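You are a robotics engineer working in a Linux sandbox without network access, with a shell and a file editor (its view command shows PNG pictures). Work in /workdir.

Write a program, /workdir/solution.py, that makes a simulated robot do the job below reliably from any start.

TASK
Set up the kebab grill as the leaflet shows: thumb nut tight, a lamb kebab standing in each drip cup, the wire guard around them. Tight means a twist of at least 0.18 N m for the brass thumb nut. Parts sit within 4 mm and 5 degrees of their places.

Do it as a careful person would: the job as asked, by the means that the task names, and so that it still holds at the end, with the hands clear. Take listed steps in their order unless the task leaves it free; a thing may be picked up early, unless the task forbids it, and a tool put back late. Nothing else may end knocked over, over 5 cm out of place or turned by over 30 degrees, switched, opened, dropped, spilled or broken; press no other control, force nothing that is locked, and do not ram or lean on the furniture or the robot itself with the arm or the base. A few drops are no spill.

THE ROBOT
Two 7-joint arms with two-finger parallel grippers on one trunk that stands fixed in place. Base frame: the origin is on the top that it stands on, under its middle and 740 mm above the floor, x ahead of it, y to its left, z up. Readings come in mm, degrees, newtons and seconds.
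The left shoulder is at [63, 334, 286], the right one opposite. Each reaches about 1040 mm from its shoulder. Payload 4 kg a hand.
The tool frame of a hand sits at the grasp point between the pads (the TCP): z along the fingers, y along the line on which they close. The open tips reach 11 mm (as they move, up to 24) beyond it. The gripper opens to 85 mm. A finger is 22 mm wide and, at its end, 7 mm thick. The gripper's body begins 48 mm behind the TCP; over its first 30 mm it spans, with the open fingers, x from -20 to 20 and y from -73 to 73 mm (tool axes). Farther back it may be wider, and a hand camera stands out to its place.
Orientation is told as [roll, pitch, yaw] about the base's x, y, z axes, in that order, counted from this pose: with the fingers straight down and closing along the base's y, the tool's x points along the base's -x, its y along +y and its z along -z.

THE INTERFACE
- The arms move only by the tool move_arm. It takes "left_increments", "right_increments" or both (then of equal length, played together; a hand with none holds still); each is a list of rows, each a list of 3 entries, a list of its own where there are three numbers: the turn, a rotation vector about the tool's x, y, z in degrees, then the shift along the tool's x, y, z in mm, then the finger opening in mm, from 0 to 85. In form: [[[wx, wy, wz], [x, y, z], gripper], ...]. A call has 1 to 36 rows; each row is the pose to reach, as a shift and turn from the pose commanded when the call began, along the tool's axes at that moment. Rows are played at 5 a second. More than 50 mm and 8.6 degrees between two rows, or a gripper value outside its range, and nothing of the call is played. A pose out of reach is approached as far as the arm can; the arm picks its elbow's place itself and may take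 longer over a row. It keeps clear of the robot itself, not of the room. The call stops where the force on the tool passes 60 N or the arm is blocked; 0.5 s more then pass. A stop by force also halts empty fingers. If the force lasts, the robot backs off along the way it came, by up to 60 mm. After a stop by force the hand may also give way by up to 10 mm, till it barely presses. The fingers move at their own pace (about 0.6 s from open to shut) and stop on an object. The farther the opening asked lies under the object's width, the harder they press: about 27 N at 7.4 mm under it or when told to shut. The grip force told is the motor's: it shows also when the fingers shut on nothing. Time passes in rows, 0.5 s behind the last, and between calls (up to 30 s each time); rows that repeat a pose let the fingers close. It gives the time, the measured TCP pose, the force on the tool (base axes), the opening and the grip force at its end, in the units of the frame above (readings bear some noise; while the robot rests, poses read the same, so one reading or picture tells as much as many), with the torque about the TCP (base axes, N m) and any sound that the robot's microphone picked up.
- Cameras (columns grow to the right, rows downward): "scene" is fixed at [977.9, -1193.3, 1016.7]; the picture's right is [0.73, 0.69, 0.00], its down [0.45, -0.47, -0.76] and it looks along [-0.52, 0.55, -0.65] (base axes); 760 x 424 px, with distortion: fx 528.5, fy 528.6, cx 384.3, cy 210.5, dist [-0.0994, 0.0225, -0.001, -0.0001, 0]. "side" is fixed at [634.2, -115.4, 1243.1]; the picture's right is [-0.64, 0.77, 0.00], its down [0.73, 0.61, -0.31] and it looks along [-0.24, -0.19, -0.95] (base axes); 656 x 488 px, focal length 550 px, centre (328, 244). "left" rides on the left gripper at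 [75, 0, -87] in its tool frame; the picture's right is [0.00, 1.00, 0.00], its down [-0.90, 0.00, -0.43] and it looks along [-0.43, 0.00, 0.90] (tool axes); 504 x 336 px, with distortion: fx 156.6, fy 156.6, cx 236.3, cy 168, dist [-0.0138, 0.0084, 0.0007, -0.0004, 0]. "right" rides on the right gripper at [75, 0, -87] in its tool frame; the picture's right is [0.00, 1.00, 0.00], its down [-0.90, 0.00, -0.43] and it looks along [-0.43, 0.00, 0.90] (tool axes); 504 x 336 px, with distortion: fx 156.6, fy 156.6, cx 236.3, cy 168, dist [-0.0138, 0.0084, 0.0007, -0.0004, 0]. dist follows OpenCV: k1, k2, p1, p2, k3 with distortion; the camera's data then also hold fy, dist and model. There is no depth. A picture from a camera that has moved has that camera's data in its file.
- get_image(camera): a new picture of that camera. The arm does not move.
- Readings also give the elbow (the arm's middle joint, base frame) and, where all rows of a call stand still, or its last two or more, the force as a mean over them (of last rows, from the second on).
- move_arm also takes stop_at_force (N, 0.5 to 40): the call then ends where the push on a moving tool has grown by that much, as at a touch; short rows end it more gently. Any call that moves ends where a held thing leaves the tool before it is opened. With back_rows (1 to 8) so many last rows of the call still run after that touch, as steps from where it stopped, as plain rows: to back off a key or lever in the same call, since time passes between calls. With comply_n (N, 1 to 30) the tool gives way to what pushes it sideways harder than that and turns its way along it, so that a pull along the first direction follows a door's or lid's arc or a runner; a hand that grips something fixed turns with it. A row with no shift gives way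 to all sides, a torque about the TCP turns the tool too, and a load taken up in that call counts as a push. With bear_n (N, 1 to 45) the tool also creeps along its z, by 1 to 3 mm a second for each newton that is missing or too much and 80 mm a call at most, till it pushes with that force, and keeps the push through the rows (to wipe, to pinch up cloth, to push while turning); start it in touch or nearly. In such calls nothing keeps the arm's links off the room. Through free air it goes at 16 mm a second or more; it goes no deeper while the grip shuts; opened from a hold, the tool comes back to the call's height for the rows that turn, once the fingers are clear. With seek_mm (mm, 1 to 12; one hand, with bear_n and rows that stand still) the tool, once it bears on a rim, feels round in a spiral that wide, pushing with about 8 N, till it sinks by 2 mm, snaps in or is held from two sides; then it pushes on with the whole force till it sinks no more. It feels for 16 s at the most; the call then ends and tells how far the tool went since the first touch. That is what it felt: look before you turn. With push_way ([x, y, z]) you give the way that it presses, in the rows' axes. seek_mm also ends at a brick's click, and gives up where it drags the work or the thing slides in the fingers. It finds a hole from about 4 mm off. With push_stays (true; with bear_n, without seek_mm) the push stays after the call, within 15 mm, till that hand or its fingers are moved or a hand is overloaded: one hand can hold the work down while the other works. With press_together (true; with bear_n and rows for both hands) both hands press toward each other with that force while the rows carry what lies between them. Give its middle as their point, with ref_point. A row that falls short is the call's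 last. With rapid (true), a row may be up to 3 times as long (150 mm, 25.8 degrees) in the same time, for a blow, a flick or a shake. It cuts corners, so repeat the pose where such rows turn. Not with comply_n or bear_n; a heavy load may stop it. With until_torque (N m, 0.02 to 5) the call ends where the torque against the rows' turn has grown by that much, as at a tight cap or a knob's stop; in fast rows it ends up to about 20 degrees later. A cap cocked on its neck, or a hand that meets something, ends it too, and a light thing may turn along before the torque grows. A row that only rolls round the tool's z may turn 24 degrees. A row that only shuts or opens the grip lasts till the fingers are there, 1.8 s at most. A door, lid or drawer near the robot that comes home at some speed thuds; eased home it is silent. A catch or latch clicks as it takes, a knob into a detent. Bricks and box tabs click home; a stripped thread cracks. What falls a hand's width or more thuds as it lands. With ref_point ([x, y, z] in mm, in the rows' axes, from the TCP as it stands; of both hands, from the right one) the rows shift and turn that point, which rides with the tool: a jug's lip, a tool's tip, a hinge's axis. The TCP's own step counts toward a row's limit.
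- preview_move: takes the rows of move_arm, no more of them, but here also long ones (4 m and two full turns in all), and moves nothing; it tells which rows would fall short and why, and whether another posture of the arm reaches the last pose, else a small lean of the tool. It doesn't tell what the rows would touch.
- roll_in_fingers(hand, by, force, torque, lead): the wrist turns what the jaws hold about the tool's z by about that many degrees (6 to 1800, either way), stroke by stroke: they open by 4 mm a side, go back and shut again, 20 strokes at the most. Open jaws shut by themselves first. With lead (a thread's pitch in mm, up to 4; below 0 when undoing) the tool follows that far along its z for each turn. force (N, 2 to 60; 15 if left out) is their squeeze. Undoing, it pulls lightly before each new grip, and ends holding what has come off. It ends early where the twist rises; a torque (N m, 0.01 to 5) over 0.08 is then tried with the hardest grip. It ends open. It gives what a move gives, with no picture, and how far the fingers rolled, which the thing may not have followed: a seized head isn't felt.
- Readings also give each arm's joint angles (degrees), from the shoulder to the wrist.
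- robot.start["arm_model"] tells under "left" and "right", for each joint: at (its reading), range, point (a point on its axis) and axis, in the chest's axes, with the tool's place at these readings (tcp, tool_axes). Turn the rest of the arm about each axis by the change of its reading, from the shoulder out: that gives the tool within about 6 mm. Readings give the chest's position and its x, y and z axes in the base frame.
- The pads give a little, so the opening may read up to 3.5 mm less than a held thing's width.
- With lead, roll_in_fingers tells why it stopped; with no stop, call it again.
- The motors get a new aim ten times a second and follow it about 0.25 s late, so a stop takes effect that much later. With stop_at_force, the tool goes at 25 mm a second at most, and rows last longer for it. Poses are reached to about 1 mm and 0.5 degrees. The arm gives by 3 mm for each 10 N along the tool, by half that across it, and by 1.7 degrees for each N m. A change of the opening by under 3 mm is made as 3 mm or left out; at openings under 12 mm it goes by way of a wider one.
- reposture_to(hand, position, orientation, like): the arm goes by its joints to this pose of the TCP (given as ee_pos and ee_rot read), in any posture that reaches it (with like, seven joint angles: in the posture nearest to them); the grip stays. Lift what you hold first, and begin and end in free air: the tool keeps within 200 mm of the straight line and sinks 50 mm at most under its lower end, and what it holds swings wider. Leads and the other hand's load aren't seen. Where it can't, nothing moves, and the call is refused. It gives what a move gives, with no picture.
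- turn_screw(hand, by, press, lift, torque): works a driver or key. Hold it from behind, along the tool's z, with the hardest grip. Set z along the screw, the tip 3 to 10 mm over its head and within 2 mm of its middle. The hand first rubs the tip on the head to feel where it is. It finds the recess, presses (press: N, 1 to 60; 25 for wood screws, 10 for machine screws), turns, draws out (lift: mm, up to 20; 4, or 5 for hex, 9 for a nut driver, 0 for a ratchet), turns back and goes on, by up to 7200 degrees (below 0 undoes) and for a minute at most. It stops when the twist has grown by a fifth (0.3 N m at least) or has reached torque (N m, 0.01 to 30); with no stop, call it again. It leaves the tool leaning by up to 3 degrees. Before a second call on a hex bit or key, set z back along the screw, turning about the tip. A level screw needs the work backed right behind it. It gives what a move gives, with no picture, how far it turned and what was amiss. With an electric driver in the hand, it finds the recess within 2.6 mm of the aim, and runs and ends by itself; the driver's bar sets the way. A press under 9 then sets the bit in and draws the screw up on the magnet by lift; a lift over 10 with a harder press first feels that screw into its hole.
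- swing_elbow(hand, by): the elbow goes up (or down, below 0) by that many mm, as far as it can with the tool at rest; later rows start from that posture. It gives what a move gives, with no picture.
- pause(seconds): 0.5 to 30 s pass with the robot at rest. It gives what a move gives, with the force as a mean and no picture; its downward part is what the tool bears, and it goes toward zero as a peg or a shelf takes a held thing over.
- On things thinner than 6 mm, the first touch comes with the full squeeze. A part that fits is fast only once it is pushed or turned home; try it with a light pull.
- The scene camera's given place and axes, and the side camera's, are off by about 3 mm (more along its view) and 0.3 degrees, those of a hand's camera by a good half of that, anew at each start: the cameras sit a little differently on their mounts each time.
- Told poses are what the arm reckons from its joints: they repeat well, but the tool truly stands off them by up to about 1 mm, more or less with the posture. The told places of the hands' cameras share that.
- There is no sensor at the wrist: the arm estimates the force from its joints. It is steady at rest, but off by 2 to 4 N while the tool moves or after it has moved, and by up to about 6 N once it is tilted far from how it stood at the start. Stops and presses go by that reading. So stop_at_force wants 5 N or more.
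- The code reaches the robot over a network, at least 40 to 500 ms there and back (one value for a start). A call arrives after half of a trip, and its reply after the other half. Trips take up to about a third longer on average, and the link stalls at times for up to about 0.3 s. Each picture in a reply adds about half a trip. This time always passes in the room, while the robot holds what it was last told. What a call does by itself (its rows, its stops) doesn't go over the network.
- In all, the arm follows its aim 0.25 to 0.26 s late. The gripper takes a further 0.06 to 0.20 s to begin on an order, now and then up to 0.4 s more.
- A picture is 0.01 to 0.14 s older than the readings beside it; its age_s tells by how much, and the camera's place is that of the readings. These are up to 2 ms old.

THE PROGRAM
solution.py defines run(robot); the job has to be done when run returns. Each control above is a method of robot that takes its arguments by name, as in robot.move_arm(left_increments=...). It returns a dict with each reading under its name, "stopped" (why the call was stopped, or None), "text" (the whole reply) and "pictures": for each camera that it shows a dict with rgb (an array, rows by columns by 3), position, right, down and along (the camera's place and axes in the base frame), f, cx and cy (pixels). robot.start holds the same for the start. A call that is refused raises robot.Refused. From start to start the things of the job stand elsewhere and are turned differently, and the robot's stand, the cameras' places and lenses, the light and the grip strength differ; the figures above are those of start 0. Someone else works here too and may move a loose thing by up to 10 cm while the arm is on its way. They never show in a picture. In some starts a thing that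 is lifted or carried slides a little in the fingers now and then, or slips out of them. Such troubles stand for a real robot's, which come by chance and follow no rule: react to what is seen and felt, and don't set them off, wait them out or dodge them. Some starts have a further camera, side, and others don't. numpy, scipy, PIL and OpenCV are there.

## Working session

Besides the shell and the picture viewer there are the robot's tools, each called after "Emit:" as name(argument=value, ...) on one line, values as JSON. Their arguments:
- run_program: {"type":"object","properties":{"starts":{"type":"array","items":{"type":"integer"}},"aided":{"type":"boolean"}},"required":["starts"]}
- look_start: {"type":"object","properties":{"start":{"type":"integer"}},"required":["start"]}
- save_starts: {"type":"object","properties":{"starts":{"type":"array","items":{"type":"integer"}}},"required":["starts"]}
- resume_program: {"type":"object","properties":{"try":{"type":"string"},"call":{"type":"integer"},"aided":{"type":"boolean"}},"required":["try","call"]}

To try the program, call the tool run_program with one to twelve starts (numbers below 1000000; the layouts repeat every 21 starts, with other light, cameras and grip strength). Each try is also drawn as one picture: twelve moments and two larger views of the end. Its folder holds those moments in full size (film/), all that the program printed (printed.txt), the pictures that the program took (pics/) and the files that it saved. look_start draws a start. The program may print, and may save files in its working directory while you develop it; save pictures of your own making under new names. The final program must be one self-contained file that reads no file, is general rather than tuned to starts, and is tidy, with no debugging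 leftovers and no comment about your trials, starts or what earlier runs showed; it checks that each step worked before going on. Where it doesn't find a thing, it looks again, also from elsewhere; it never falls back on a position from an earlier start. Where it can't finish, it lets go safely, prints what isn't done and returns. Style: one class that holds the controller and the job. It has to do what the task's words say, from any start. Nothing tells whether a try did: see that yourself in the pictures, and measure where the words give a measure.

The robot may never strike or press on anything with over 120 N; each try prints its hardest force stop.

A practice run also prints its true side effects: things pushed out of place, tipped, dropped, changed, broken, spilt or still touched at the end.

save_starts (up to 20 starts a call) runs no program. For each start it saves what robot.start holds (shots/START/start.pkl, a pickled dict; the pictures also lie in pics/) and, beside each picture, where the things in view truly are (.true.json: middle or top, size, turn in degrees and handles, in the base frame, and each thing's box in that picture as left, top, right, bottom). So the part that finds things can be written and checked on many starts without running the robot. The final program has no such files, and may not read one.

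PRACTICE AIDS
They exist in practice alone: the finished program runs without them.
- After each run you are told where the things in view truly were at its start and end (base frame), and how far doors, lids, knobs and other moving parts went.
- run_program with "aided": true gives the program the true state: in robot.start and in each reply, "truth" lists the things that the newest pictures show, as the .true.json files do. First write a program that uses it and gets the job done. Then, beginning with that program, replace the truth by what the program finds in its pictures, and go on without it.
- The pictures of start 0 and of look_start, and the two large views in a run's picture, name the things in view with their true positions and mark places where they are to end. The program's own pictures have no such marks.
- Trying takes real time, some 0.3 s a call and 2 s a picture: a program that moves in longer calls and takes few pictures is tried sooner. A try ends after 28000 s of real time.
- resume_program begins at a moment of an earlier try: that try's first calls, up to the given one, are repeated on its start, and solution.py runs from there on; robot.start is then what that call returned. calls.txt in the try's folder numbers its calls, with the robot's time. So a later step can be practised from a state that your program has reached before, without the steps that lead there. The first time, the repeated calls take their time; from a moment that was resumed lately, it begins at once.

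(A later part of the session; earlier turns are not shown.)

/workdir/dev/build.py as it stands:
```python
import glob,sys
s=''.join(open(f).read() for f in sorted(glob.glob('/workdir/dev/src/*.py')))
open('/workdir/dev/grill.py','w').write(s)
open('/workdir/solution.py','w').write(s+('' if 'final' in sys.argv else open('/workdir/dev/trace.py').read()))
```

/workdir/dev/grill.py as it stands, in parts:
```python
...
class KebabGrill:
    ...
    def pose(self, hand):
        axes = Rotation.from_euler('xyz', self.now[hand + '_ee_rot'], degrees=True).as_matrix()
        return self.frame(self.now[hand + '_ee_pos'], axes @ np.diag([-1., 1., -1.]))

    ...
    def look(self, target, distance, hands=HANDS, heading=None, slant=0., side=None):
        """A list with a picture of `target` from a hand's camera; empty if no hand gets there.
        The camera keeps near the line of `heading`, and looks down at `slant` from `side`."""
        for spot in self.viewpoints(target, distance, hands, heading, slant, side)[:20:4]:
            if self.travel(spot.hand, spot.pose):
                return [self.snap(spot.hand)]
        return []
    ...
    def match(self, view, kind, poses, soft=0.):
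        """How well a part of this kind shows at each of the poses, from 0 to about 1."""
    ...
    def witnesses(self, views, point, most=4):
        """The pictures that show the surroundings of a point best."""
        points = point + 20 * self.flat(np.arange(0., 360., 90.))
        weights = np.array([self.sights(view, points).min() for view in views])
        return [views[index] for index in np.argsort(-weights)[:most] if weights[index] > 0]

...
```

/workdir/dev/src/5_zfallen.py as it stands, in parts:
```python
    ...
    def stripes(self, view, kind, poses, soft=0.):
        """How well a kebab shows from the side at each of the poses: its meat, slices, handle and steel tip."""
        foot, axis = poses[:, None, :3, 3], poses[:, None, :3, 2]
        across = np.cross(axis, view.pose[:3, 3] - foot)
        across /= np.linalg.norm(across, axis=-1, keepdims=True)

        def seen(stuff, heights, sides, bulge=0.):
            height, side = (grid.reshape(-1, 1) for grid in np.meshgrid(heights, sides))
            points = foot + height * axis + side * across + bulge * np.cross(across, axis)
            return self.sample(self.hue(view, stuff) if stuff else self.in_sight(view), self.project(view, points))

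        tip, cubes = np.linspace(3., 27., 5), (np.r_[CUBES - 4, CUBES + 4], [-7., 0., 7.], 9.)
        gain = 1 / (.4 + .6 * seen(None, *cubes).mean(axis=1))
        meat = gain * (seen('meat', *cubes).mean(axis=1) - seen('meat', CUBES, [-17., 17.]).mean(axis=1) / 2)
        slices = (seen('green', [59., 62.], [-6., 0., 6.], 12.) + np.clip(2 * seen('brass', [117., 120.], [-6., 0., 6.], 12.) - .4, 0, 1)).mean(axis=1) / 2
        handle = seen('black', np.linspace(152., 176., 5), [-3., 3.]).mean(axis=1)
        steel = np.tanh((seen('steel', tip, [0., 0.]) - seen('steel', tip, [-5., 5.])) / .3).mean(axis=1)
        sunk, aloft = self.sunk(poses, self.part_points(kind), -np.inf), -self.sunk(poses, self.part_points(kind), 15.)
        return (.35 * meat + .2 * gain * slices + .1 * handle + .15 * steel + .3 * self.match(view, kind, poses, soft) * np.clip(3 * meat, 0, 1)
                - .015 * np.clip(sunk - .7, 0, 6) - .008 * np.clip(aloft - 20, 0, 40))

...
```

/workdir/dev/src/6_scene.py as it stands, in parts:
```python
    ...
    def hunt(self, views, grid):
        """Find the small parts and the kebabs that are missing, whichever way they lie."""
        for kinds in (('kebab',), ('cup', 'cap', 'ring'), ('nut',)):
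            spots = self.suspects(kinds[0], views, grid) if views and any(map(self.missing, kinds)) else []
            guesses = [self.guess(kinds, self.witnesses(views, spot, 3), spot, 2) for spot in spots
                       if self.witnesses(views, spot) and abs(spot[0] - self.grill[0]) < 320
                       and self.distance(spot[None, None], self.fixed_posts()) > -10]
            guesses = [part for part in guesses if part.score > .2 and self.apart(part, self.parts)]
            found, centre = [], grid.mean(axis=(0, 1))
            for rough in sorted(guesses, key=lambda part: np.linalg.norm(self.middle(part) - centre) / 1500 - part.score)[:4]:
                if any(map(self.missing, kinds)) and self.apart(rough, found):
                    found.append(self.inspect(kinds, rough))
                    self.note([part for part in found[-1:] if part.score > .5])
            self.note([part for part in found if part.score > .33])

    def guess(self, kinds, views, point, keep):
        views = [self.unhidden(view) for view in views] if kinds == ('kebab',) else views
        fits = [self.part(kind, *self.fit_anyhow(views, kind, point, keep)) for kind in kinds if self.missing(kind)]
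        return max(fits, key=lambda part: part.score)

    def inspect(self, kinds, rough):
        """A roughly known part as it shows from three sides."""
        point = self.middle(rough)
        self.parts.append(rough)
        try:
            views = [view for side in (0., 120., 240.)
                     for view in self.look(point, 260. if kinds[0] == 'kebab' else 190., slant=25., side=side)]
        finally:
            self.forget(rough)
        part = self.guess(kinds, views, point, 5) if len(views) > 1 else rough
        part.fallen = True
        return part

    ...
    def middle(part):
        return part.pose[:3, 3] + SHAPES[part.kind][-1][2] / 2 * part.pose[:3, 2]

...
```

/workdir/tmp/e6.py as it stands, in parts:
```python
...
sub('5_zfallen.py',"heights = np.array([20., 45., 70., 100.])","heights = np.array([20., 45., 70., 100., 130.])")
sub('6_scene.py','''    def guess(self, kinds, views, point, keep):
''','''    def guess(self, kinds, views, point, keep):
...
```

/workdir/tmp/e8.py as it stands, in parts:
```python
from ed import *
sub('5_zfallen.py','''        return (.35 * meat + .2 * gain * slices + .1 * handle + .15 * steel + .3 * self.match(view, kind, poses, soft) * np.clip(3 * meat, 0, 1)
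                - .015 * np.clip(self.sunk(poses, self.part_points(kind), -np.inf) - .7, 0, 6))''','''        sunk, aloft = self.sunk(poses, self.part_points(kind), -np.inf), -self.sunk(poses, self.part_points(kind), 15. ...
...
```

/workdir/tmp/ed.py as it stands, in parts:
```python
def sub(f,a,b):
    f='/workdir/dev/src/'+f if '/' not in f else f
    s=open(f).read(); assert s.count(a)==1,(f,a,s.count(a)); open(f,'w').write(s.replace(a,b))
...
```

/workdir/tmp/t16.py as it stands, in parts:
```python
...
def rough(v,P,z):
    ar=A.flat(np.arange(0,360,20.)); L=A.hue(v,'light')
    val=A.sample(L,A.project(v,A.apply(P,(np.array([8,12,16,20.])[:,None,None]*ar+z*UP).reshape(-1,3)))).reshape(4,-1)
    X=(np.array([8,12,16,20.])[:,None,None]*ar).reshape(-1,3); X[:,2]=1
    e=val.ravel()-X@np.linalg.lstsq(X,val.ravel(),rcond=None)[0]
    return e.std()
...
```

View /workdir/tmp/a.png

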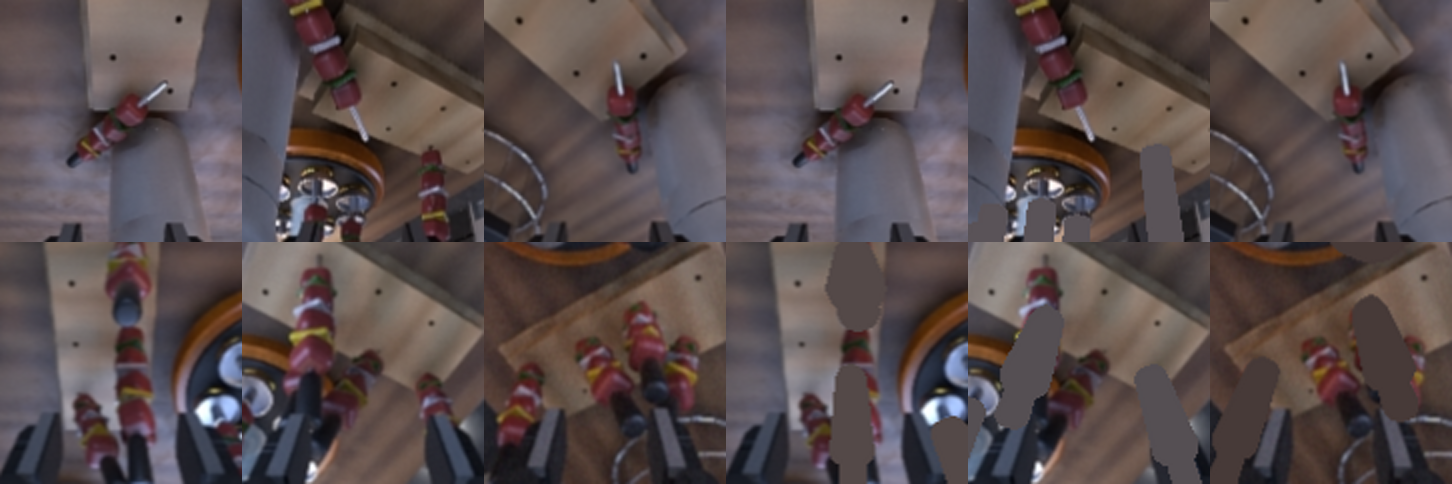

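```bash
cd /workdir/tmp; cat > e9.py <<'EOF'
from ed import *
sub('5_zfallen.py','''        return (.35 * meat + .2 * gain * slices + .1 * handle + .15 * steel + .3 * self.match(view, kind, poses, soft) * np.clip(3 * meat, 0, 1)
                - .015 * np.clip(sunk - .7, 0, 6) - .008 * np.clip(aloft - 20, 0, 40))''','''        shows = .35 * meat + .2 * gain * slices + .1 * handle + .15 * steel + .3 * self.match(view, kind, poses, soft) * np.clip(3 * meat, 0, 1)
        return shows * np.minimum(.6 + 4 * slices, 1) - .015 * np.clip(sunk - .7, 0, 6) - .008 * np.clip(aloft - 20, 0, 40)''')
sub('6_scene.py','''        point = self.middle(rough)
        self.parts.append(rough)
        try:
            views = [view for side in (0., 120., 240.)
                     for view in self.look(point, 260. if kinds[0] == 'kebab' else 190., slant=25., side=side)]
''','''        point = self.middle(rough)
        distance, slant = (260., 25. + 15 * (rough.pose[2, 2] > .7)) if rough.kind == 'kebab' else (190., 25.)
        self.parts.append(rough)
        try:
            views = [view for side in (0., 120., 240.) for view in self.look(point, distance, slant=slant, side=side)]
''')
sub('6_scene.py',"self.guess(kinds, self.witnesses(views, spot, 3), spot, 2)","self.guess(kinds, self.witnesses(views, spot, 3 + (kinds == ('kebab',))), spot, 3)")
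EOF
python e9.py; cd ..; python dev/build.py; cd tmp; python t7.py | cut -c1-250 | grep -E "244|116|143|106|185|205|097|133|134|115"; cd ..; python -c "import solution"
```

```text
5_start19 134 | [207. -93.  58.] t51 spot 19 err 3 t50 s0.42  | [ 153. -292.  134.] t33 spot 10 err 3 t35 s0.35   || others ['[ 148. -331.   88.]0.18', '[207. -91.  59.]0.42']
5_start19 244 | [ 389. -516.   22.] t90 spot 16 err 3 t89 s0.61   || others ['[ 161. -744.  108.]0.10', '[ 159. -817.   92.]0.15']
5_start5 143 | [ 280. -170.   23.] t90 spot 16 err 2 t90 s0.62   || others []
6_start0 106 | [ 110. -419.   15.] t93 spot 44 err 3 t95 s0.40   || others ['[332. -83.  51.]0.10', '[ 314. -117.   87.]0.10']
6_start0 116 | [ 340. -533.   23.] t90 spot 12 err 4 t92 s0.59   || others ['[ 133. -738.   92.]0.07', '[ 120. -831.   89.]0.15', '[ 240. -850.   86.]0.23']
6_start0 143 | [ 290. -531.   23.] t90 spot 18 err 4 t91 s0.60   || others ['[ 109. -829.   90.]0.16', '[ 229. -849.   87.]0.23', '[ 289. -531.   19.]0.59']
6_start0 195 | [329. -50. 113.] t22 spot 35 err 83 t93 s0.33 MISS | [ 114. -170.   13.] t90 spot 213 err 205 t93 s0.33 MISS  || others ['[282. -57.  45.]0.33']
6_start18 095 | [ 362. -134.   37.] t110 spot 5 err 3 t112 s0.43   || others []
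6_start18 106 | [ 305. -559.   23.] t90 spot 41 err 4 t90 s0.55   || others ['[ 125. -866.   75.]0.32', '[ 127. -765.  108.]0.10', '[ 246. -853.   87.]0.23']
6_start18 133 | [304. -83. 116.] t14 spot 7 err 4 t14 s0.29   || others []
6_start18 185 | [ 309. -458.   23.] t90 spot 17 err 3 t89 s0.64  | [ 152. -345.   41.] t114 spot 8 err 2 t115 s0.49   || others ['[ 142. -738.  108.]0.05']
6_start18 205 | [ 256. -508.   23.] t90 spot 215 err 195 t121 s0.20 MISS  || others ['[ 106. -789.   91.]0.10', '[ 282. -320.   67.]0.20', '[ 286. -312.   56.]0.23k', '[ 298. -259.   61.]0.20']
6_start3 115 | [112. 377.  39.] t112 spot 38 err 1 t112 s0.36   || others []
6_start8 143 | [ 376. -369.   40.] t113 spot 35 err 1 t113 s0.46   || others []
6_start9 097 | [ 346. -109.  115.] t21 spot 7 err 7 t18 s0.27   || others []
6_start9 139 | [ 187. -304.   68.] t92 spot 75 err 125 t90 s0.40 MISS | [  81. -264.   37.] t110 spot 103 err 134 t90 s0.40 MISS  || others ['[ 117. -391.   12.]0.40', '[ 347. -118.  124.]0.48', '[ 117. -391.   12.]0.40']
```

```bash
cd /workdir && python dev/build.py && ls && wc -l solution.py dev/src/*.py && ls runs 2>/dev/null | tail -5
```

```text
dev
log.txt
pics
runs
shots
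solution.py
start0
tmp
  2126 solution.py
   111 dev/src/0_head.py
   380 dev/src/1_motion.py
   261 dev/src/2_plan.py
   115 dev/src/3_vision.py
   112 dev/src/4_find.py
   281 dev/src/5_parts.py
   127 dev/src/5_zfallen.py
   207 dev/src/6_scene.py
   418 dev/src/7_job.py
  4138 total
036_start7
036_start8
036_start9
037_start9
038_start9
```

Emit:
run_program(starts=[26,31,32,34,35,36,38,40,21,9,37,39], aided=true)

```text
start 26: the program ran to its end; ended at 1459 s after 651 calls; force stops 0; side effects: none; picture: runs/039_start26/film.png
truly, at the start (base frame, mm): orange grill base middle [245.0, 0.0, 102.0], turned 90.0 degrees; ceramic ring middle [215.0, -179.0, 19.0], turned 90.0 degrees; glass tube middle [274.0, -487.0, 65.0], turned -142.0 degrees; tube cap middle [152.0, -268.0, 9.0], turned 178.0 degrees; drip cup middle [401.0, -390.0, 27.0], turned -177.0 degrees; lamb kebab middle [383.0, 171.0, 100.0], turned 90.0 degrees; drip cup middle [372.0, -493.0, 17.0], turned 128.0 degrees; lamb kebab middle [323.0, 168.0, 100.0], turned 140.0 degrees; drip cup middle [375.0, -253.0, 27.0], turned 90.0 degrees; lamb kebab middle [263.0, 171.0, 100.0], turned -170.0 degrees; drip cup middle [436.0, -151.0, 21.0], turned -103.0 degrees; lamb kebab middle [207.0, 167.0, 100.0], turned -120.0 degrees; drip cup middle [279.0, -397.0, 27.0], turned 94.0 degrees; lamb kebab middle [357.0, 219.0, 100.0], turned -70.0 degrees; drip cup middle [176.0, -341.0, 27.0], turned -175.0 degrees; lamb kebab middle [297.0, 223.0, 100.0], turned -20.0 degrees
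truly, at the end (base frame, mm): orange grill base middle [246.0, 0.0, 102.0], turned 90.0 degrees; ceramic ring middle [246.0, 1.0, 56.0], turned 50.0 degrees; glass tube middle [245.0, 0.0, 123.0], turned -162.0 degrees; tube cap middle [245.0, 0.0, 189.0], turned 178.0 degrees; drip cup middle [185.0, 31.0, 65.0], turned 34.0 degrees; lamb kebab middle [293.0, -51.0, 148.0], turned -42.0 degrees; drip cup middle [230.0, 67.0, 65.0], turned -11.0 degrees; lamb kebab middle [313.0, 2.0, 148.0], turned 159.0 degrees; drip cup middle [288.0, 54.0, 65.0], turned 61.0 degrees; lamb kebab middle [284.0, 52.0, 148.0], turned -140.0 degrees; drip cup middle [314.0, -1.0, 65.0], turned 49.0 degrees; lamb kebab middle [179.0, -27.0, 148.0], turned -150.0 degrees; drip cup middle [230.0, -66.0, 65.0], turned -66.0 degrees; lamb kebab middle [228.0, 72.0, 148.0], turned 121.0 degrees; drip cup middle [288.0, -54.0, 65.0], turned 145.0 degrees; lamb kebab middle [230.0, -70.0, 148.0], turned -160.0 degrees

start 31: the program ran to its end; ended at 1299 s after 625 calls; force stops 0; side effects: none; picture: runs/039_start31/film.png
truly, at the start (base frame, mm): orange grill base middle [345.0, -300.0, 102.0], turned 90.0 degrees; ceramic ring middle [249.0, -501.0, 14.0], turned -85.0 degrees; glass tube middle [480.0, -776.0, 65.0], turned -47.0 degrees; tube cap middle [320.0, -509.0, 17.0], turned 173.0 degrees; drip cup middle [392.0, -800.0, 17.0], turned 68.0 degrees; lamb kebab middle [483.0, -129.0, 100.0], turned 90.0 degrees; drip cup middle [394.0, -624.0, 27.0], turned 54.0 degrees; lamb kebab middle [423.0, -132.0, 100.0], turned 140.0 degrees; drip cup middle [475.0, -553.0, 27.0], turned 90.0 degrees; lamb kebab middle [363.0, -129.0, 100.0],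 turned -170.0 degrees; drip cup middle [552.0, -516.0, 17.0], turned -89.0 degrees; lamb kebab middle [307.0, -133.0, 100.0], turned -120.0 degrees; drip cup middle [314.0, -704.0, 27.0], turned 99.0 degrees; lamb kebab middle [457.0, -81.0, 100.0], turned -70.0 degrees; drip cup middle [318.0, -780.0, 17.0], turned 98.0 degrees; lamb kebab middle [397.0, -77.0, 100.0], turned -20.0 degrees
truly, at the end (base frame, mm): orange grill base middle [345.0, -300.0, 102.0], turned 90.0 degrees; ceramic ring middle [345.0, -300.0, 56.0], turned -148.0 degrees; glass tube middle [345.0, -300.0, 123.0], turned 75.0 degrees; tube cap middle [345.0, -300.0, 189.0], turned -47.0 degrees; drip cup middle [284.0, -329.0, 65.0], turned -29.0 degrees; lamb kebab middle [392.0, -244.0, 148.0], turned 34.0 degrees; drip cup middle [284.0, -270.0, 65.0], turned 110.0 degrees; lamb kebab middle [327.0, -230.0, 148.0], turned 10.0 degrees; drip cup middle [330.0, -233.0, 65.0], turned 171.0 degrees; lamb kebab middle [413.0, -304.0, 148.0], turned -90.0 degrees; drip cup middle [414.0, -300.0, 65.0], turned -130.0 degrees; lamb kebab middle [283.0, -266.0, 148.0], turned 160.0 degrees; drip cup middle [388.0, -353.0, 65.0], turned -129.0 degrees; lamb kebab middle [383.0, -354.0, 148.0], turned 150.0 degrees; drip cup middle [330.0, -367.0, 65.0], turned 160.0 degrees; lamb kebab middle [329.0, -362.0, 148.0], turned 150.0 degrees

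start 32: the program ran to its end; ended at 1264 s after 624 calls; force stops 0; side effects: none; picture: runs/039_start32/film.png
truly, at the start (base frame, mm): orange grill base middle [245.0, 200.0, 102.0], turned 90.0 degrees; ceramic ring middle [144.0, 7.0, 9.0], turned 175.0 degrees; glass tube middle [283.0, -202.0, 75.0], turned -21.0 degrees; tube cap middle [220.0, -72.0, 17.0], turned -120.0 degrees; drip cup middle [437.0, -199.0, 18.0], turned -56.0 degrees; lamb kebab middle [383.0, 371.0, 100.0], turned 90.0 degrees; drip cup middle [396.0, -297.0, 17.0], turned -101.0 degrees; lamb kebab middle [323.0, 368.0, 100.0], turned 140.0 degrees; drip cup middle [434.0, -93.0, 22.0], turned -129.0 degrees; lamb kebab middle [263.0, 371.0, 100.0], turned -170.0 degrees; drip cup middle [434.0, 11.0, 22.0], turned 102.0 degrees; lamb kebab middle [207.0, 367.0, 100.0], turned -120.0 degrees; drip cup middle [226.0, -274.0, 17.0], turned -166.0 degrees; lamb kebab middle [357.0, 419.0, 100.0], turned -70.0 degrees; drip cup middle [145.0, -259.0, 17.0], turned -6.0 degrees; lamb kebab middle [297.0, 423.0, 100.0], turned -20.0 degrees
truly, at the end (base frame, mm): orange grill base middle [245.0, 200.0, 102.0], turned 90.0 degrees; ceramic ring middle [245.0, 200.0, 56.0], turned 115.0 degrees; glass tube middle [244.0, 201.0, 123.0], turned 149.0 degrees; tube cap middle [245.0, 200.0, 189.0], turned 80.0 degrees; drip cup middle [314.0, 200.0, 65.0], turned -159.0 degrees; lamb kebab middle [288.0, 150.0, 148.0], turned 130.0 degrees; drip cup middle [184.0, 229.0, 65.0], turned 21.0 degrees; lamb kebab middle [285.0, 256.0, 148.0], turned 142.0 degrees; drip cup middle [288.0, 146.0, 65.0], turned -13.0 degrees; lamb kebab middle [310.0, 203.0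, 148.0], turned 158.0 degrees; drip cup middle [231.0, 266.0, 65.0], turned -29.0 degrees; lamb kebab middle [181.0, 229.0, 148.0], turned -170.0 degrees; drip cup middle [184.0, 170.0, 65.0], turned 55.0 degrees; lamb kebab middle [227.0, 137.0, 148.0], turned 100.0 degrees; drip cup middle [288.0, 253.0, 65.0], turned -16.0 degrees; lamb kebab middle [187.0, 172.0, 148.0], turned 120.0 degrees

start 34: the program ran to its end; ended at 1031 s after 501 calls; force stops 0; side effects: none; picture: runs/039_start34/film.png
truly, at the start (base frame, mm): orange grill base middle [345.0, -300.0, 102.0], turned 90.0 degrees; ceramic ring middle [315.0, -479.0, 19.0], turned 90.0 degrees; glass tube middle [362.0, -693.0, 75.0], turned -137.0 degrees; tube cap middle [279.0, -550.0, 17.0], turned 163.0 degrees; drip cup middle [233.0, -630.0, 17.0], turned 138.0 degrees; lamb kebab middle [483.0, -129.0, 100.0], turned 90.0 degrees; drip cup middle [443.0, -627.0, 27.0], turned -139.0 degrees; lamb kebab middle [423.0, -132.0, 100.0], turned 140.0 degrees; drip cup middle [509.0, -557.0, 27.0], turned -88.0 degrees; lamb kebab middle [363.0, -129.0, 100.0], turned -170.0 degrees; drip cup middle [533.0, -486.0, 22.0], turned -129.0 degrees; lamb kebab middle [307.0, -133.0, 100.0], turned -120.0 degrees; drip cup middle [477.0, -728.0, 27.0], turned 1.0 degrees; lamb kebab middle [457.0, -81.0, 100.0], turned -70.0 degrees; drip cup middle [327.0, -781.0, 17.0], turned 70.0 degrees; lamb kebab middle [397.0, -77.0, 100.0], turned -20.0 degrees
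truly, at the end (base frame, mm): orange grill base middle [345.0, -300.0, 102.0], turned 90.0 degrees; ceramic ring middle [345.0, -300.0, 56.0], turned 160.0 degrees; glass tube middle [346.0, -300.0, 123.0], turned -126.0 degrees; tube cap middle [345.0, -301.0, 189.0], turned -27.0 degrees; drip cup middle [388.0, -247.0, 65.0], turned 140.0 degrees; lamb kebab middle [483.0, -129.0, 100.0], turned 90.0 degrees; drip cup middle [283.0, -272.0, 65.0], turned 81.0 degrees; lamb kebab middle [423.0, -133.0, 100.0], turned 140.0 degrees; drip cup middle [414.0, -300.0, 65.0], turned 22.0 degrees; lamb kebab middle [363.0, -129.0, 100.0], turned -170.0 degrees; drip cup middle [317.0, -176.0, 48.0], turned 173.0 degrees; lamb kebab middle [283.0, -332.0, 148.0], turned -140.0 degrees; drip cup middle [284.0, -331.0, 65.0], turned -150.0 degrees; lamb kebab middle [331.0, -364.0, 148.0], turned -97.0 degrees; drip cup middle [330.0, -367.0, 65.0], turned 118.0 degrees; lamb kebab middle [302.0, -94.0, 49.0], turned 10.0 degrees
Not done: 4 kebab, 1 guard ('types.SimpleNamespace' object has no attribute 'n')

start 35: the program ran to its end; ended at 1518 s after 752 calls; force stops 0; side effects: none; picture: runs/039_start35/film.png
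truly, at the start (base frame, mm): orange grill base middle [295.0, -250.0, 102.0], turned 90.0 degrees; ceramic ring middle [265.0, -429.0, 19.0], turned 90.0 degrees; glass tube middle [422.0, -798.0, 23.0], turned 0.0 degrees; tube cap middle [207.0, -545.0, 12.0], turned -163.0 degrees; drip cup middle [299.0, -618.0, 27.0], turned -87.0 degrees; lamb kebab middle [434.0, -84.0, 100.0], turned 87.0 degrees; drip cup middle [396.0, -571.0, 27.0], turned 179.0 degrees; lamb kebab middle [374.0, -83.0, 100.0], turned 137.0 degrees; drip cup middle [425.0, -503.0, 27.0], turned 90.0 degrees; lamb kebab middle [314.0, -78.0, 100.0], turned -173.0 degrees; drip cup middle [486.0, -428.0, 18.0], turned -16.0 degrees; lamb kebab middle [258.0, -79.0, 100.0], turned -123.0 degrees; drip cup middle [232.0, -737.0, 17.0], turned 126.0 degrees; lamb kebab middle [410.0, -34.0, 100.0], turned -73.0 degrees; drip cup middle [487.0, -622.0, 18.0], turned 3.0 degrees; lamb kebab middle [351.0, -28.0, 100.0], turned -23.0 degrees
truly, at the end (base frame, mm): orange grill base middle [380.0, -245.0, 102.0], turned 94.0 degrees; ceramic ring middle [381.0, -245.0, 56.0], turned 71.0 degrees; glass tube middle [382.0, -244.0, 123.0], turned 38.0 degrees; tube cap middle [381.0, -244.0, 189.0], turned -58.0 degrees; drip cup middle [420.0, -189.0, 65.0], turned -33.0 degrees; lamb kebab middle [452.0, -242.0, 148.0], turned -79.0 degrees; drip cup middle [448.0, -241.0, 65.0], turned -116.0 degrees; lamb kebab middle [423.0, -191.0, 148.0], turned 91.0 degrees; drip cup middle [321.0, -279.0, 65.0], turned 93.0 degrees; lamb kebab middle [431.0, -297.0, 148.0], turned 21.0 degrees; drip cup middle [361.0, -180.0, 65.0], turned 52.0 degrees; lamb kebab middle [317.0, -282.0, 148.0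], turned -119.0 degrees; drip cup middle [318.0, -220.0, 65.0], turned 37.0 degrees; lamb kebab middle [364.0, -179.0, 148.0], turned 71.0 degrees; drip cup middle [426.0, -296.0, 65.0], turned -5.0 degrees; lamb kebab middle [322.0, -220.0, 148.0], turned 125.0 degrees

start 36: the program ran to its end; ended at 1162 s after 591 calls; force stops 0; side effects: none; picture: runs/039_start36/film.png
truly, at the start (base frame, mm): orange grill base middle [345.0, -300.0, 102.0], turned 90.0 degrees; ceramic ring middle [242.0, -487.0, 9.0], turned -2.0 degrees; glass tube middle [294.0, -673.0, 75.0], turned -25.0 degrees; tube cap middle [315.0, -553.0, 17.0], turned 90.0 degrees; drip cup middle [534.0, -685.0, 22.0], turned -137.0 degrees; lamb kebab middle [483.0, -129.0, 100.0], turned 90.0 degrees; drip cup middle [296.0, -781.0, 17.0], turned -27.0 degrees; lamb kebab middle [423.0, -132.0, 100.0], turned 140.0 degrees; drip cup middle [475.0, -553.0, 27.0], turned 90.0 degrees; lamb kebab middle [363.0, -129.0, 100.0], turned -170.0 degrees; drip cup middle [544.0, -498.0, 17.0], turned -19.0 degrees; lamb kebab middle [307.0, -133.0, 100.0], turned -120.0 degrees; drip cup middle [410.0, -635.0, 27.0], turned -150.0 degrees; lamb kebab middle [457.0, -81.0, 100.0], turned -70.0 degrees; drip cup middle [406.0, -793.0, 17.0], turned 145.0 degrees; lamb kebab middle [397.0, -77.0, 100.0], turned -20.0 degrees
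truly, at the end (base frame, mm): orange grill base middle [345.0, -300.0, 102.0], turned 90.0 degrees; ceramic ring middle [345.0, -300.0, 56.0], turned -52.0 degrees; glass tube middle [344.0, -299.0, 123.0], turned 85.0 degrees; tube cap middle [344.0, -300.0, 189.0], turned -170.0 degrees; drip cup middle [330.0, -233.0, 65.0], turned 128.0 degrees; lamb kebab middle [390.0, -246.0, 148.0], turned 30.0 degrees; drip cup middle [387.0, -247.0, 65.0], turned -6.0 degrees; lamb kebab middle [385.0, -352.0, 148.0], turned 130.0 degrees; drip cup middle [413.0, -300.0, 65.0], turned 169.0 degrees; lamb kebab middle [414.0, -304.0, 148.0], turned -91.0 degrees; drip cup middle [388.0, -353.0, 65.0], turned -60.0 degrees; lamb kebab middle [278.0, -270.0, 148.0], turned 150.0 degrees; drip cup middle [331.0, -366.0, 65.0], turned 121.0 degrees; lamb kebab middle [330.0, -239.0, 148.0], turned -100.0 degrees; drip cup middle [284.0, -329.0, 65.0], turned -6.0 degrees; lamb kebab middle [282.0, -334.0, 148.0], turned -90.0 degrees

start 38: the program ran to its end; ended at 1576 s after 732 calls; force stops 0; side effects: none; picture: runs/039_start38/film.png
truly, at the start (base frame, mm): orange grill base middle [244.0, -309.0, 102.0], turned 91.0 degrees; ceramic ring middle [157.0, -502.0, 15.0], turned -176.0 degrees; glass tube middle [149.0, -752.0, 65.0], turned -150.0 degrees; tube cap middle [156.0, -570.0, 12.0], turned -179.0 degrees; drip cup middle [409.0, -725.0, 27.0], turned -179.0 degrees; lamb kebab middle [383.0, -129.0, 100.0], turned 90.0 degrees; drip cup middle [272.0, -777.0, 17.0], turned -110.0 degrees; lamb kebab middle [323.0, -132.0, 100.0], turned 140.0 degrees; drip cup middle [433.0, -559.0, 22.0], turned -18.0 degrees; lamb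 kebab middle [263.0, -129.0, 100.0], turned -170.0 degrees; drip cup middle [433.0, -483.0, 22.0], turned -7.0 degrees; lamb kebab middle [207.0, -133.0, 100.0], turned -120.0 degrees; drip cup middle [362.0, -652.0, 27.0], turned -6.0 degrees; lamb kebab middle [357.0, -81.0, 100.0], turned -70.0 degrees; drip cup middle [153.0, -665.0, 18.0], turned 136.0 degrees; lamb kebab middle [297.0, -77.0, 100.0], turned -20.0 degrees
truly, at the end (base frame, mm): orange grill base middle [313.0, -324.0, 102.0], turned 89.0 degrees; ceramic ring middle [313.0, -325.0, 56.0], turned -118.0 degrees; glass tube middle [313.0, -325.0, 123.0], turned 99.0 degrees; tube cap middle [313.0, -324.0, 189.0], turned 66.0 degrees; drip cup middle [296.0, -391.0, 65.0], turned -140.0 degrees; lamb kebab middle [382.0, -321.0, 148.0], turned 8.0 degrees; drip cup middle [250.0, -353.0, 65.0], turned -73.0 degrees; lamb kebab middle [352.0, -272.0, 148.0], turned 159.0 degrees; drip cup middle [300.0, -257.0, 65.0], turned -174.0 degrees; lamb kebab middle [302.0, -260.0, 148.0], turned 79.0 degrees; drip cup middle [252.0, -293.0, 65.0], turned -127.0 degrees; lamb kebab middle [245.0, -352.0, 148.0], turned -142.0 degrees; drip cup middle [355.0, -378.0, 65.0], turned -13.0 degrees; lamb kebab middle [300.0, -391.0, 148.0], turned 109.0 degrees; drip cup middle [357.0, -271.0, 65.0], turned -167.0 degrees; lamb kebab middle [256.0, -292.0, 148.0], turned 39.0 degrees

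start 40: the program ran to its end; ended at 1286 s after 638 calls; force stops 0; side effects: none; picture: runs/039_start40/film.png
truly, at the start (base frame, mm): orange grill base middle [245.0, -250.0, 102.0], turned 90.0 degrees; ceramic ring middle [215.0, -429.0, 19.0], turned 90.0 degrees; glass tube middle [221.0, -678.0, 75.0], turned -169.0 degrees; tube cap middle [215.0, -503.0, 17.0], turned 90.0 degrees; drip cup middle [433.0, -599.0, 22.0], turned -108.0 degrees; lamb kebab middle [383.0, -79.0, 100.0], turned 90.0 degrees; drip cup middle [433.0, -700.0, 18.0], turned 5.0 degrees; lamb kebab middle [323.0, -82.0, 100.0], turned 140.0 degrees; drip cup middle [375.0, -503.0, 27.0], turned 90.0 degrees; lamb kebab middle [263.0, -79.0, 100.0], turned -170.0 degrees; drip cup middle [428.0, -340.0, 17.0], turned 107.0 degrees; lamb kebab middle [207.0, -83.0, 100.0], turned -120.0 degrees; drip cup middle [311.0, -611.0, 27.0], turned 74.0 degrees; lamb kebab middle [357.0, -31.0, 100.0], turned -70.0 degrees; drip cup middle [149.0, -695.0, 17.0], turned -120.0 degrees; lamb kebab middle [297.0, -27.0, 100.0], turned -20.0 degrees
truly, at the end (base frame, mm): orange grill base middle [245.0, -250.0, 102.0], turned 90.0 degrees; ceramic ring middle [245.0, -249.0, 56.0], turned 160.0 degrees; glass tube middle [245.0, -250.0, 123.0], turned 41.0 degrees; tube cap middle [245.0, -250.0, 189.0], turned 100.0 degrees; drip cup middle [183.0, -280.0, 65.0], turned -12.0 degrees; lamb kebab middle [284.0, -199.0, 148.0], turned -110.0 degrees; drip cup middle [230.0, -317.0, 65.0], turned 141.0 degrees; lamb kebab middle [285.0, -307.0, 148.0], turned 110.0 degrees; drip cup middle [229.0, -184.0, 65.0], turned 180.0 degrees; lamb kebab middle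 [312.0, -246.0, 148.0], turned 111.0 degrees; drip cup middle [313.0, -251.0, 65.0], turned 65.0 degrees; lamb kebab middle [180.0, -283.0, 148.0], turned -130.0 degrees; drip cup middle [287.0, -304.0, 65.0], turned -166.0 degrees; lamb kebab middle [225.0, -314.0, 148.0], turned 151.0 degrees; drip cup middle [288.0, -197.0, 65.0], turned -100.0 degrees; lamb kebab middle [188.0, -219.0, 148.0], turned -20.0 degrees

start 21: the program ran to its end; ended at 1444 s after 636 calls; force stops 0; side effects: none; picture: runs/039_start21/film.png
truly, at the start (base frame, mm): orange grill base middle [245.0, -250.0, 102.0], turned 90.0 degrees; ceramic ring middle [215.0, -429.0, 19.0], turned 90.0 degrees; glass tube middle [215.0, -651.0, 75.0], turned 90.0 degrees; tube cap middle [141.0, -486.0, 7.0], turned -152.0 degrees; drip cup middle [381.0, -707.0, 18.0], turned 43.0 degrees; lamb kebab middle [383.0, -79.0, 100.0], turned 90.0 degrees; drip cup middle [418.0, -583.0, 27.0], turned -111.0 degrees; lamb kebab middle [323.0, -82.0, 100.0], turned 140.0 degrees; drip cup middle [375.0, -503.0, 27.0], turned 90.0 degrees; lamb kebab middle [263.0, -79.0, 100.0], turned -170.0 degrees; drip cup middle [455.0, -317.0, 17.0], turned -89.0 degrees; lamb kebab middle [207.0, -83.0, 100.0], turned -120.0 degrees; drip cup middle [298.0, -682.0, 27.0], turned -149.0 degrees; lamb kebab middle [357.0, -31.0, 100.0], turned -70.0 degrees; drip cup middle [131.0, -666.0, 17.0], turned -108.0 degrees; lamb kebab middle [297.0, -27.0, 100.0], turned -20.0 degrees
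truly, at the end (base frame, mm): orange grill base middle [245.0, -250.0, 102.0], turned 90.0 degrees; ceramic ring middle [245.0, -251.0, 56.0], turned 160.0 degrees; glass tube middle [245.0, -250.0, 123.0], turned -10.0 degrees; tube cap middle [245.0, -250.0, 189.0], turned -32.0 degrees; drip cup middle [229.0, -317.0, 65.0], turned 114.0 degrees; lamb kebab middle [314.0, -253.0, 148.0], turned 8.0 degrees; drip cup middle [288.0, -196.0, 65.0], turned 21.0 degrees; lamb kebab middle [290.0, -306.0, 148.0], turned 119.0 degrees; drip cup middle [184.0, -280.0, 65.0], turned 168.0 degrees; lamb kebab middle [284.0, -196.0, 148.0], turned 19.0 degrees; drip cup middle [229.0, -184.0, 65.0], turned 10.0 degrees; lamb kebab middle [184.0, -284.0, 148.0], turned -130.0 degrees; drip cup middle [184.0, -221.0, 65.0], turned 70.0 degrees; lamb kebab middle [233.0, -317.0, 148.0], turned 119.0 degrees; drip cup middle [312.0, -250.0, 65.0], turned -76.0 degrees; lamb kebab middle [234.0, -184.0, 148.0], turned 99.0 degrees

start 9: the program ran to its end; ended at 1256 s after 530 calls; force stops 0; side effects: none; picture: runs/039_start9/film.png
truly, at the start (base frame, mm): orange grill base middle [244.0, -309.0, 102.0], turned 88.0 degrees; ceramic ring middle [215.0, -479.0, 19.0], turned 90.0 degrees; glass tube middle [230.0, -661.0, 75.0], turned 178.0 degrees; tube cap middle [172.0, -555.0, 17.0], turned -111.0 degrees; drip cup middle [153.0, -741.0, 18.0], turned -149.0 degrees; lamb kebab middle [383.0, -129.0, 100.0], turned 90.0 degrees; drip cup middle [375.0, -627.0, 27.0], turned 90.0 degrees; lamb kebab middle [323.0, -132.0, 100.0], turned 140.0 degrees; drip cup middle [375.0, -553.0, 27.0], turned 90.0 degrees; lamb kebab middle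 [263.0, -129.0, 100.0], turned -170.0 degrees; drip cup middle [455.0, -422.0, 17.0], turned -71.0 degrees; lamb kebab middle [207.0, -133.0, 100.0], turned -120.0 degrees; drip cup middle [286.0, -769.0, 17.0], turned 53.0 degrees; lamb kebab middle [357.0, -81.0, 100.0], turned -70.0 degrees; drip cup middle [381.0, -755.0, 22.0], turned 180.0 degrees; lamb kebab middle [297.0, -77.0, 100.0], turned -20.0 degrees
truly, at the end (base frame, mm): orange grill base middle [245.0, -308.0, 102.0], turned 88.0 degrees; ceramic ring middle [245.0, -309.0, 56.0], turned -162.0 degrees; glass tube middle [243.0, -309.0, 123.0], turned -164.0 degrees; tube cap middle [244.0, -309.0, 189.0], turned -54.0 degrees; drip cup middle [286.0, -363.0, 65.0], turned -170.0 degrees; lamb kebab middle [382.0, -128.0, 100.0], turned 90.0 degrees; drip cup middle [289.0, -257.0, 65.0], turned -133.0 degrees; lamb kebab middle [323.0, -132.0, 100.0], turned 140.0 degrees; drip cup middle [185.0, -278.0, 65.0], turned -43.0 degrees; lamb kebab middle [212.0, -104.0, 49.0], turned 24.0 degrees; drip cup middle [313.0, -311.0, 65.0], turned -104.0 degrees; lamb kebab middle [177.0, -336.0, 148.0], turned -152.0 degrees; drip cup middle [183.0, -337.0, 65.0], turned 100.0 degrees; lamb kebab middle [357.0, -81.0, 100.0], turned -70.0 degrees; drip cup middle [246.0, -180.0, 48.0], turned -151.0 degrees; lamb kebab middle [224.0, -374.0, 148.0], turned 129.0 degrees
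Not done: 4 kebab, 1 guard ('types.SimpleNamespace' object has no attribute 'n')

start 37: the program ran to its end; ended at 1386 s after 632 calls; force stops 0; side effects: none; picture: runs/039_start37/film.png
truly, at the start (base frame, mm): orange grill base middle [245.0, 600.0, 102.0], turned 90.0 degrees; ceramic ring middle [215.0, 421.0, 19.0], turned 90.0 degrees; glass tube middle [215.0, 199.0, 75.0], turned 90.0 degrees; tube cap middle [155.0, 350.0, 12.0], turned 79.0 degrees; drip cup middle [391.0, 161.0, 27.0], turned -108.0 degrees; lamb kebab middle [383.0, 771.0, 100.0], turned 90.0 degrees; drip cup middle [143.0, 196.0, 17.0], turned 180.0 degrees; lamb kebab middle [323.0, 768.0, 100.0], turned 140.0 degrees; drip cup middle [385.0, 303.0, 27.0], turned 92.0 degrees; lamb kebab middle [263.0, 771.0, 100.0], turned -170.0 degrees; drip cup middle [435.0, 637.0, 17.0], turned 153.0 degrees; lamb kebab middle [207.0, 767.0, 100.0], turned -120.0 degrees; drip cup middle [187.0, 126.0, 17.0], turned 158.0 degrees; lamb kebab middle [357.0, 819.0, 100.0], turned -70.0 degrees; drip cup middle [271.0, 121.0, 17.0], turned -57.0 degrees; lamb kebab middle [297.0, 823.0, 100.0], turned -20.0 degrees
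truly, at the end (base frame, mm): orange grill base middle [244.0, 601.0, 102.0], turned 90.0 degrees; ceramic ring middle [245.0, 601.0, 56.0], turned 51.0 degrees; glass tube middle [245.0, 602.0, 123.0], turned -110.0 degrees; tube cap middle [244.0, 601.0, 189.0], turned 9.0 degrees; drip cup middle [230.0, 534.0, 65.0], turned -78.0 degrees; lamb kebab middle [229.0, 664.0, 148.0], turned -80.0 degrees; drip cup middle [228.0, 667.0, 65.0], turned 22.0 degrees; lamb kebab middle [317.0, 599.0, 148.0], turned -20.0 degrees; drip cup middle [313.0, 601.0, 65.0], turned 101.0 degrees; lamb kebab middle [283.0, 654.0, 148.0], turned 161.0 degrees; drip cup middle [183.0, 630.0, 65.0], turned -68.0 degrees; lamb kebab middle [228.0, 529.0, 148.0], turned -51.0 degrees; drip cup middle [287.0, 654.0, 65.0], turned 149.0 degrees; lamb kebab middle [181.0, 635.0, 148.0], turned 90.0 degrees; drip cup middle [184.0, 571.0, 65.0], turned -173.0 degrees; lamb kebab middle [182.0, 568.0, 148.0], turned -10.0 degrees

start 39: the program ran to its end; ended at 1590 s after 710 calls; force stops 0; side effects: none; picture: runs/039_start39/film.png
truly, at the start (base frame, mm): orange grill base middle [245.0, -240.0, 102.0], turned 88.0 degrees; ceramic ring middle [224.0, -497.0, 19.0], turned -110.0 degrees; glass tube middle [66.0, -654.0, 22.0], turned 92.0 degrees; tube cap middle [142.0, -475.0, 7.0], turned 125.0 degrees; drip cup middle [281.0, -628.0, 27.0], turned 76.0 degrees; lamb kebab middle [383.0, -79.0, 100.0], turned 90.0 degrees; drip cup middle [357.0, -633.0, 27.0], turned 61.0 degrees; lamb kebab middle [323.0, -82.0, 100.0], turned 140.0 degrees; drip cup middle [375.0, -503.0, 27.0], turned 90.0 degrees; lamb kebab middle [263.0, -79.0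, 100.0], turned -170.0 degrees; drip cup middle [450.0, -422.0, 17.0], turned -55.0 degrees; lamb kebab middle [207.0, -83.0, 100.0], turned -120.0 degrees; drip cup middle [257.0, -720.0, 17.0], turned 173.0 degrees; lamb kebab middle [357.0, -31.0, 100.0], turned -70.0 degrees; drip cup middle [355.0, -730.0, 17.0], turned 110.0 degrees; lamb kebab middle [297.0, -27.0, 100.0], turned -20.0 degrees
truly, at the end (base frame, mm): orange grill base middle [245.0, -240.0, 102.0], turned 88.0 degrees; ceramic ring middle [245.0, -240.0, 56.0], turned -13.0 degrees; glass tube middle [245.0, -239.0, 123.0], turned 2.0 degrees; tube cap middle [245.0, -239.0, 189.0], turned -128.0 degrees; drip cup middle [313.0, -242.0, 65.0], turned 98.0 degrees; lamb kebab middle [181.0, -210.0, 148.0], turned 168.0 degrees; drip cup middle [182.0, -266.0, 65.0], turned 139.0 degrees; lamb kebab middle [310.0, -241.0, 148.0], turned 167.0 degrees; drip cup middle [231.0, -173.0, 65.0], turned -171.0 degrees; lamb kebab middle [287.0, -191.0, 148.0], turned -143.0 degrees; drip cup middle [290.0, -188.0, 65.0], turned -141.0 degrees; lamb kebab middle [178.0, -268.0, 148.0], turned 88.0 degrees; drip cup middle [185.0, -207.0, 65.0], turned 31.0 degrees; lamb kebab middle [231.0, -174.0, 148.0], turned -72.0 degrees; drip cup middle [227.0, -306.0, 65.0], turned 179.0 degrees; lamb kebab middle [288.0, -295.0, 148.0], turned -157.0 degrees
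Not done: 1 kebab, 1 guard ('types.SimpleNamespace' object has no attribute 'n')
```

```bash
cd /workdir && for s in 34 9 39; do echo "=== $s"; grep -nE '!!|-- |RELAY|ODD|END|Traceback|Error|File ' runs/039_start$s/log.txt | grep -v 'no way' | tail -40; done
```

```text
=== 34
110:[774|43] lower height 8.7 op 12.0 F [1.7, -0.3, 0.3] stop stopped in row 6 (right hand !! HIGH
163:[1004|68] seated 99 kebab[ 331.5 -235.7   57.5]/0 [ 0.5 -0.2 -0.5] [-19.] !! NOT SEATED
164:[1004|68] !! bring raised RuntimeError('the kebab does not sit as it should')
166:[1020|73] !! search raised AttributeError("'types.SimpleNamespace' object has no attribute 'n'")
167:[1020|73] Traceback (most recent call last):
168:  File "solution.py", line 2035, in new
170:  File "solution.py", line 1479, in search
173:  File "solution.py", line 1502, in hunt
176:  File "solution.py", line 1515, in guess
179:  File "solution.py", line 2044, in new
182:  File "solution.py", line 2084, in <lambda>
185:AttributeError: 'types.SimpleNamespace' object has no attribute 'n'
187:[1031|73] END ring:0 tube:0 cap:0 nut:0 cup:0 kebab:4 guard:1
=== 9
16:[146|18] !! examine raised RuntimeError('the ring is not where it was seen')
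25:[193|31] -- search [ 215.7 -480.    18.5] 37 fallen ['ring[ 234.8 -529.6    9.8]/1'] missing []
174:[1222|77] seated 110 kebab[ 232.9 -243.9   58.5]/0 [ 0.5 -2.2  0.5] [-14.] !! NOT SEATED
175:[1222|77] !! bring raised RuntimeError('the kebab does not sit as it should')
179:[1246|80] !! search raised AttributeError("'types.SimpleNamespace' object has no attribute 'n'")
180:[1246|80] Traceback (most recent call last):
181:  File "solution.py", line 2035, in new
183:  File "solution.py", line 1479, in search
186:  File "solution.py", line 1502, in hunt
189:  File "solution.py", line 1515, in guess
192:  File "solution.py", line 2044, in new
195:  File "solution.py", line 2084, in <lambda>
198:AttributeError: 'types.SimpleNamespace' object has no attribute 'n'
200:[1256|80] END ring:0 tube:0 cap:0 nut:0 cup:0 kebab:4 guard:1
=== 39
23:[190|21] == choose tube[   2.5 -657.5   22.9]/91 RELAY tube[ 107.4 -560.     0. ]/0 right score 11.9 lean 19>75 ODD w46
27:[232|22] -- set_down 32 tube[ 108.8 -560.9    0.1]/0
77:[710|31] !! follow raised RuntimeError('the right hand was stopped on its way (stopped in row 4 (right hand): the held thing left the tool; the commanded pose is now the measured one)')
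78:[713|31] -- unload 53 cup[ 295.8 -372.9   73.7]/1
87:[769|49] -- search [ 295.7 -372.7   90.7] 62 fallen ['cup[ 368.8 -328.2    1.2]/1'] missing []
218:[1488|107] seated 133 kebab[ 291.2 -187.4   58.2]/0 [-0.1  0.3  0.2] [17.] !! NOT SEATED
219:[1488|107] !! bring raised RuntimeError('the kebab does not sit as it should')
223:[1508|109] -- search [ 291.2 -187.6  148.2] 138 fallen [] missing ['kebab']
237:[1583|116] !! search raised AttributeError("'types.SimpleNamespace' object has no attribute 'n'")
238:[1583|116] Traceback (most recent call last):
239:  File "solution.py", line 2035, in new
241:  File "solution.py", line 1479, in search
244:  File "solution.py", line 1502, in hunt
247:  File "solution.py", line 1515, in guess
250:  File "solution.py", line 2044, in new
253:  File "solution.py", line 2084, in <lambda>
256:AttributeError: 'types.SimpleNamespace' object has no attribute 'n'
258:[1590|116] END ring:0 tube:0 cap:0 nut:0 cup:0 kebab:1 guard:1
```

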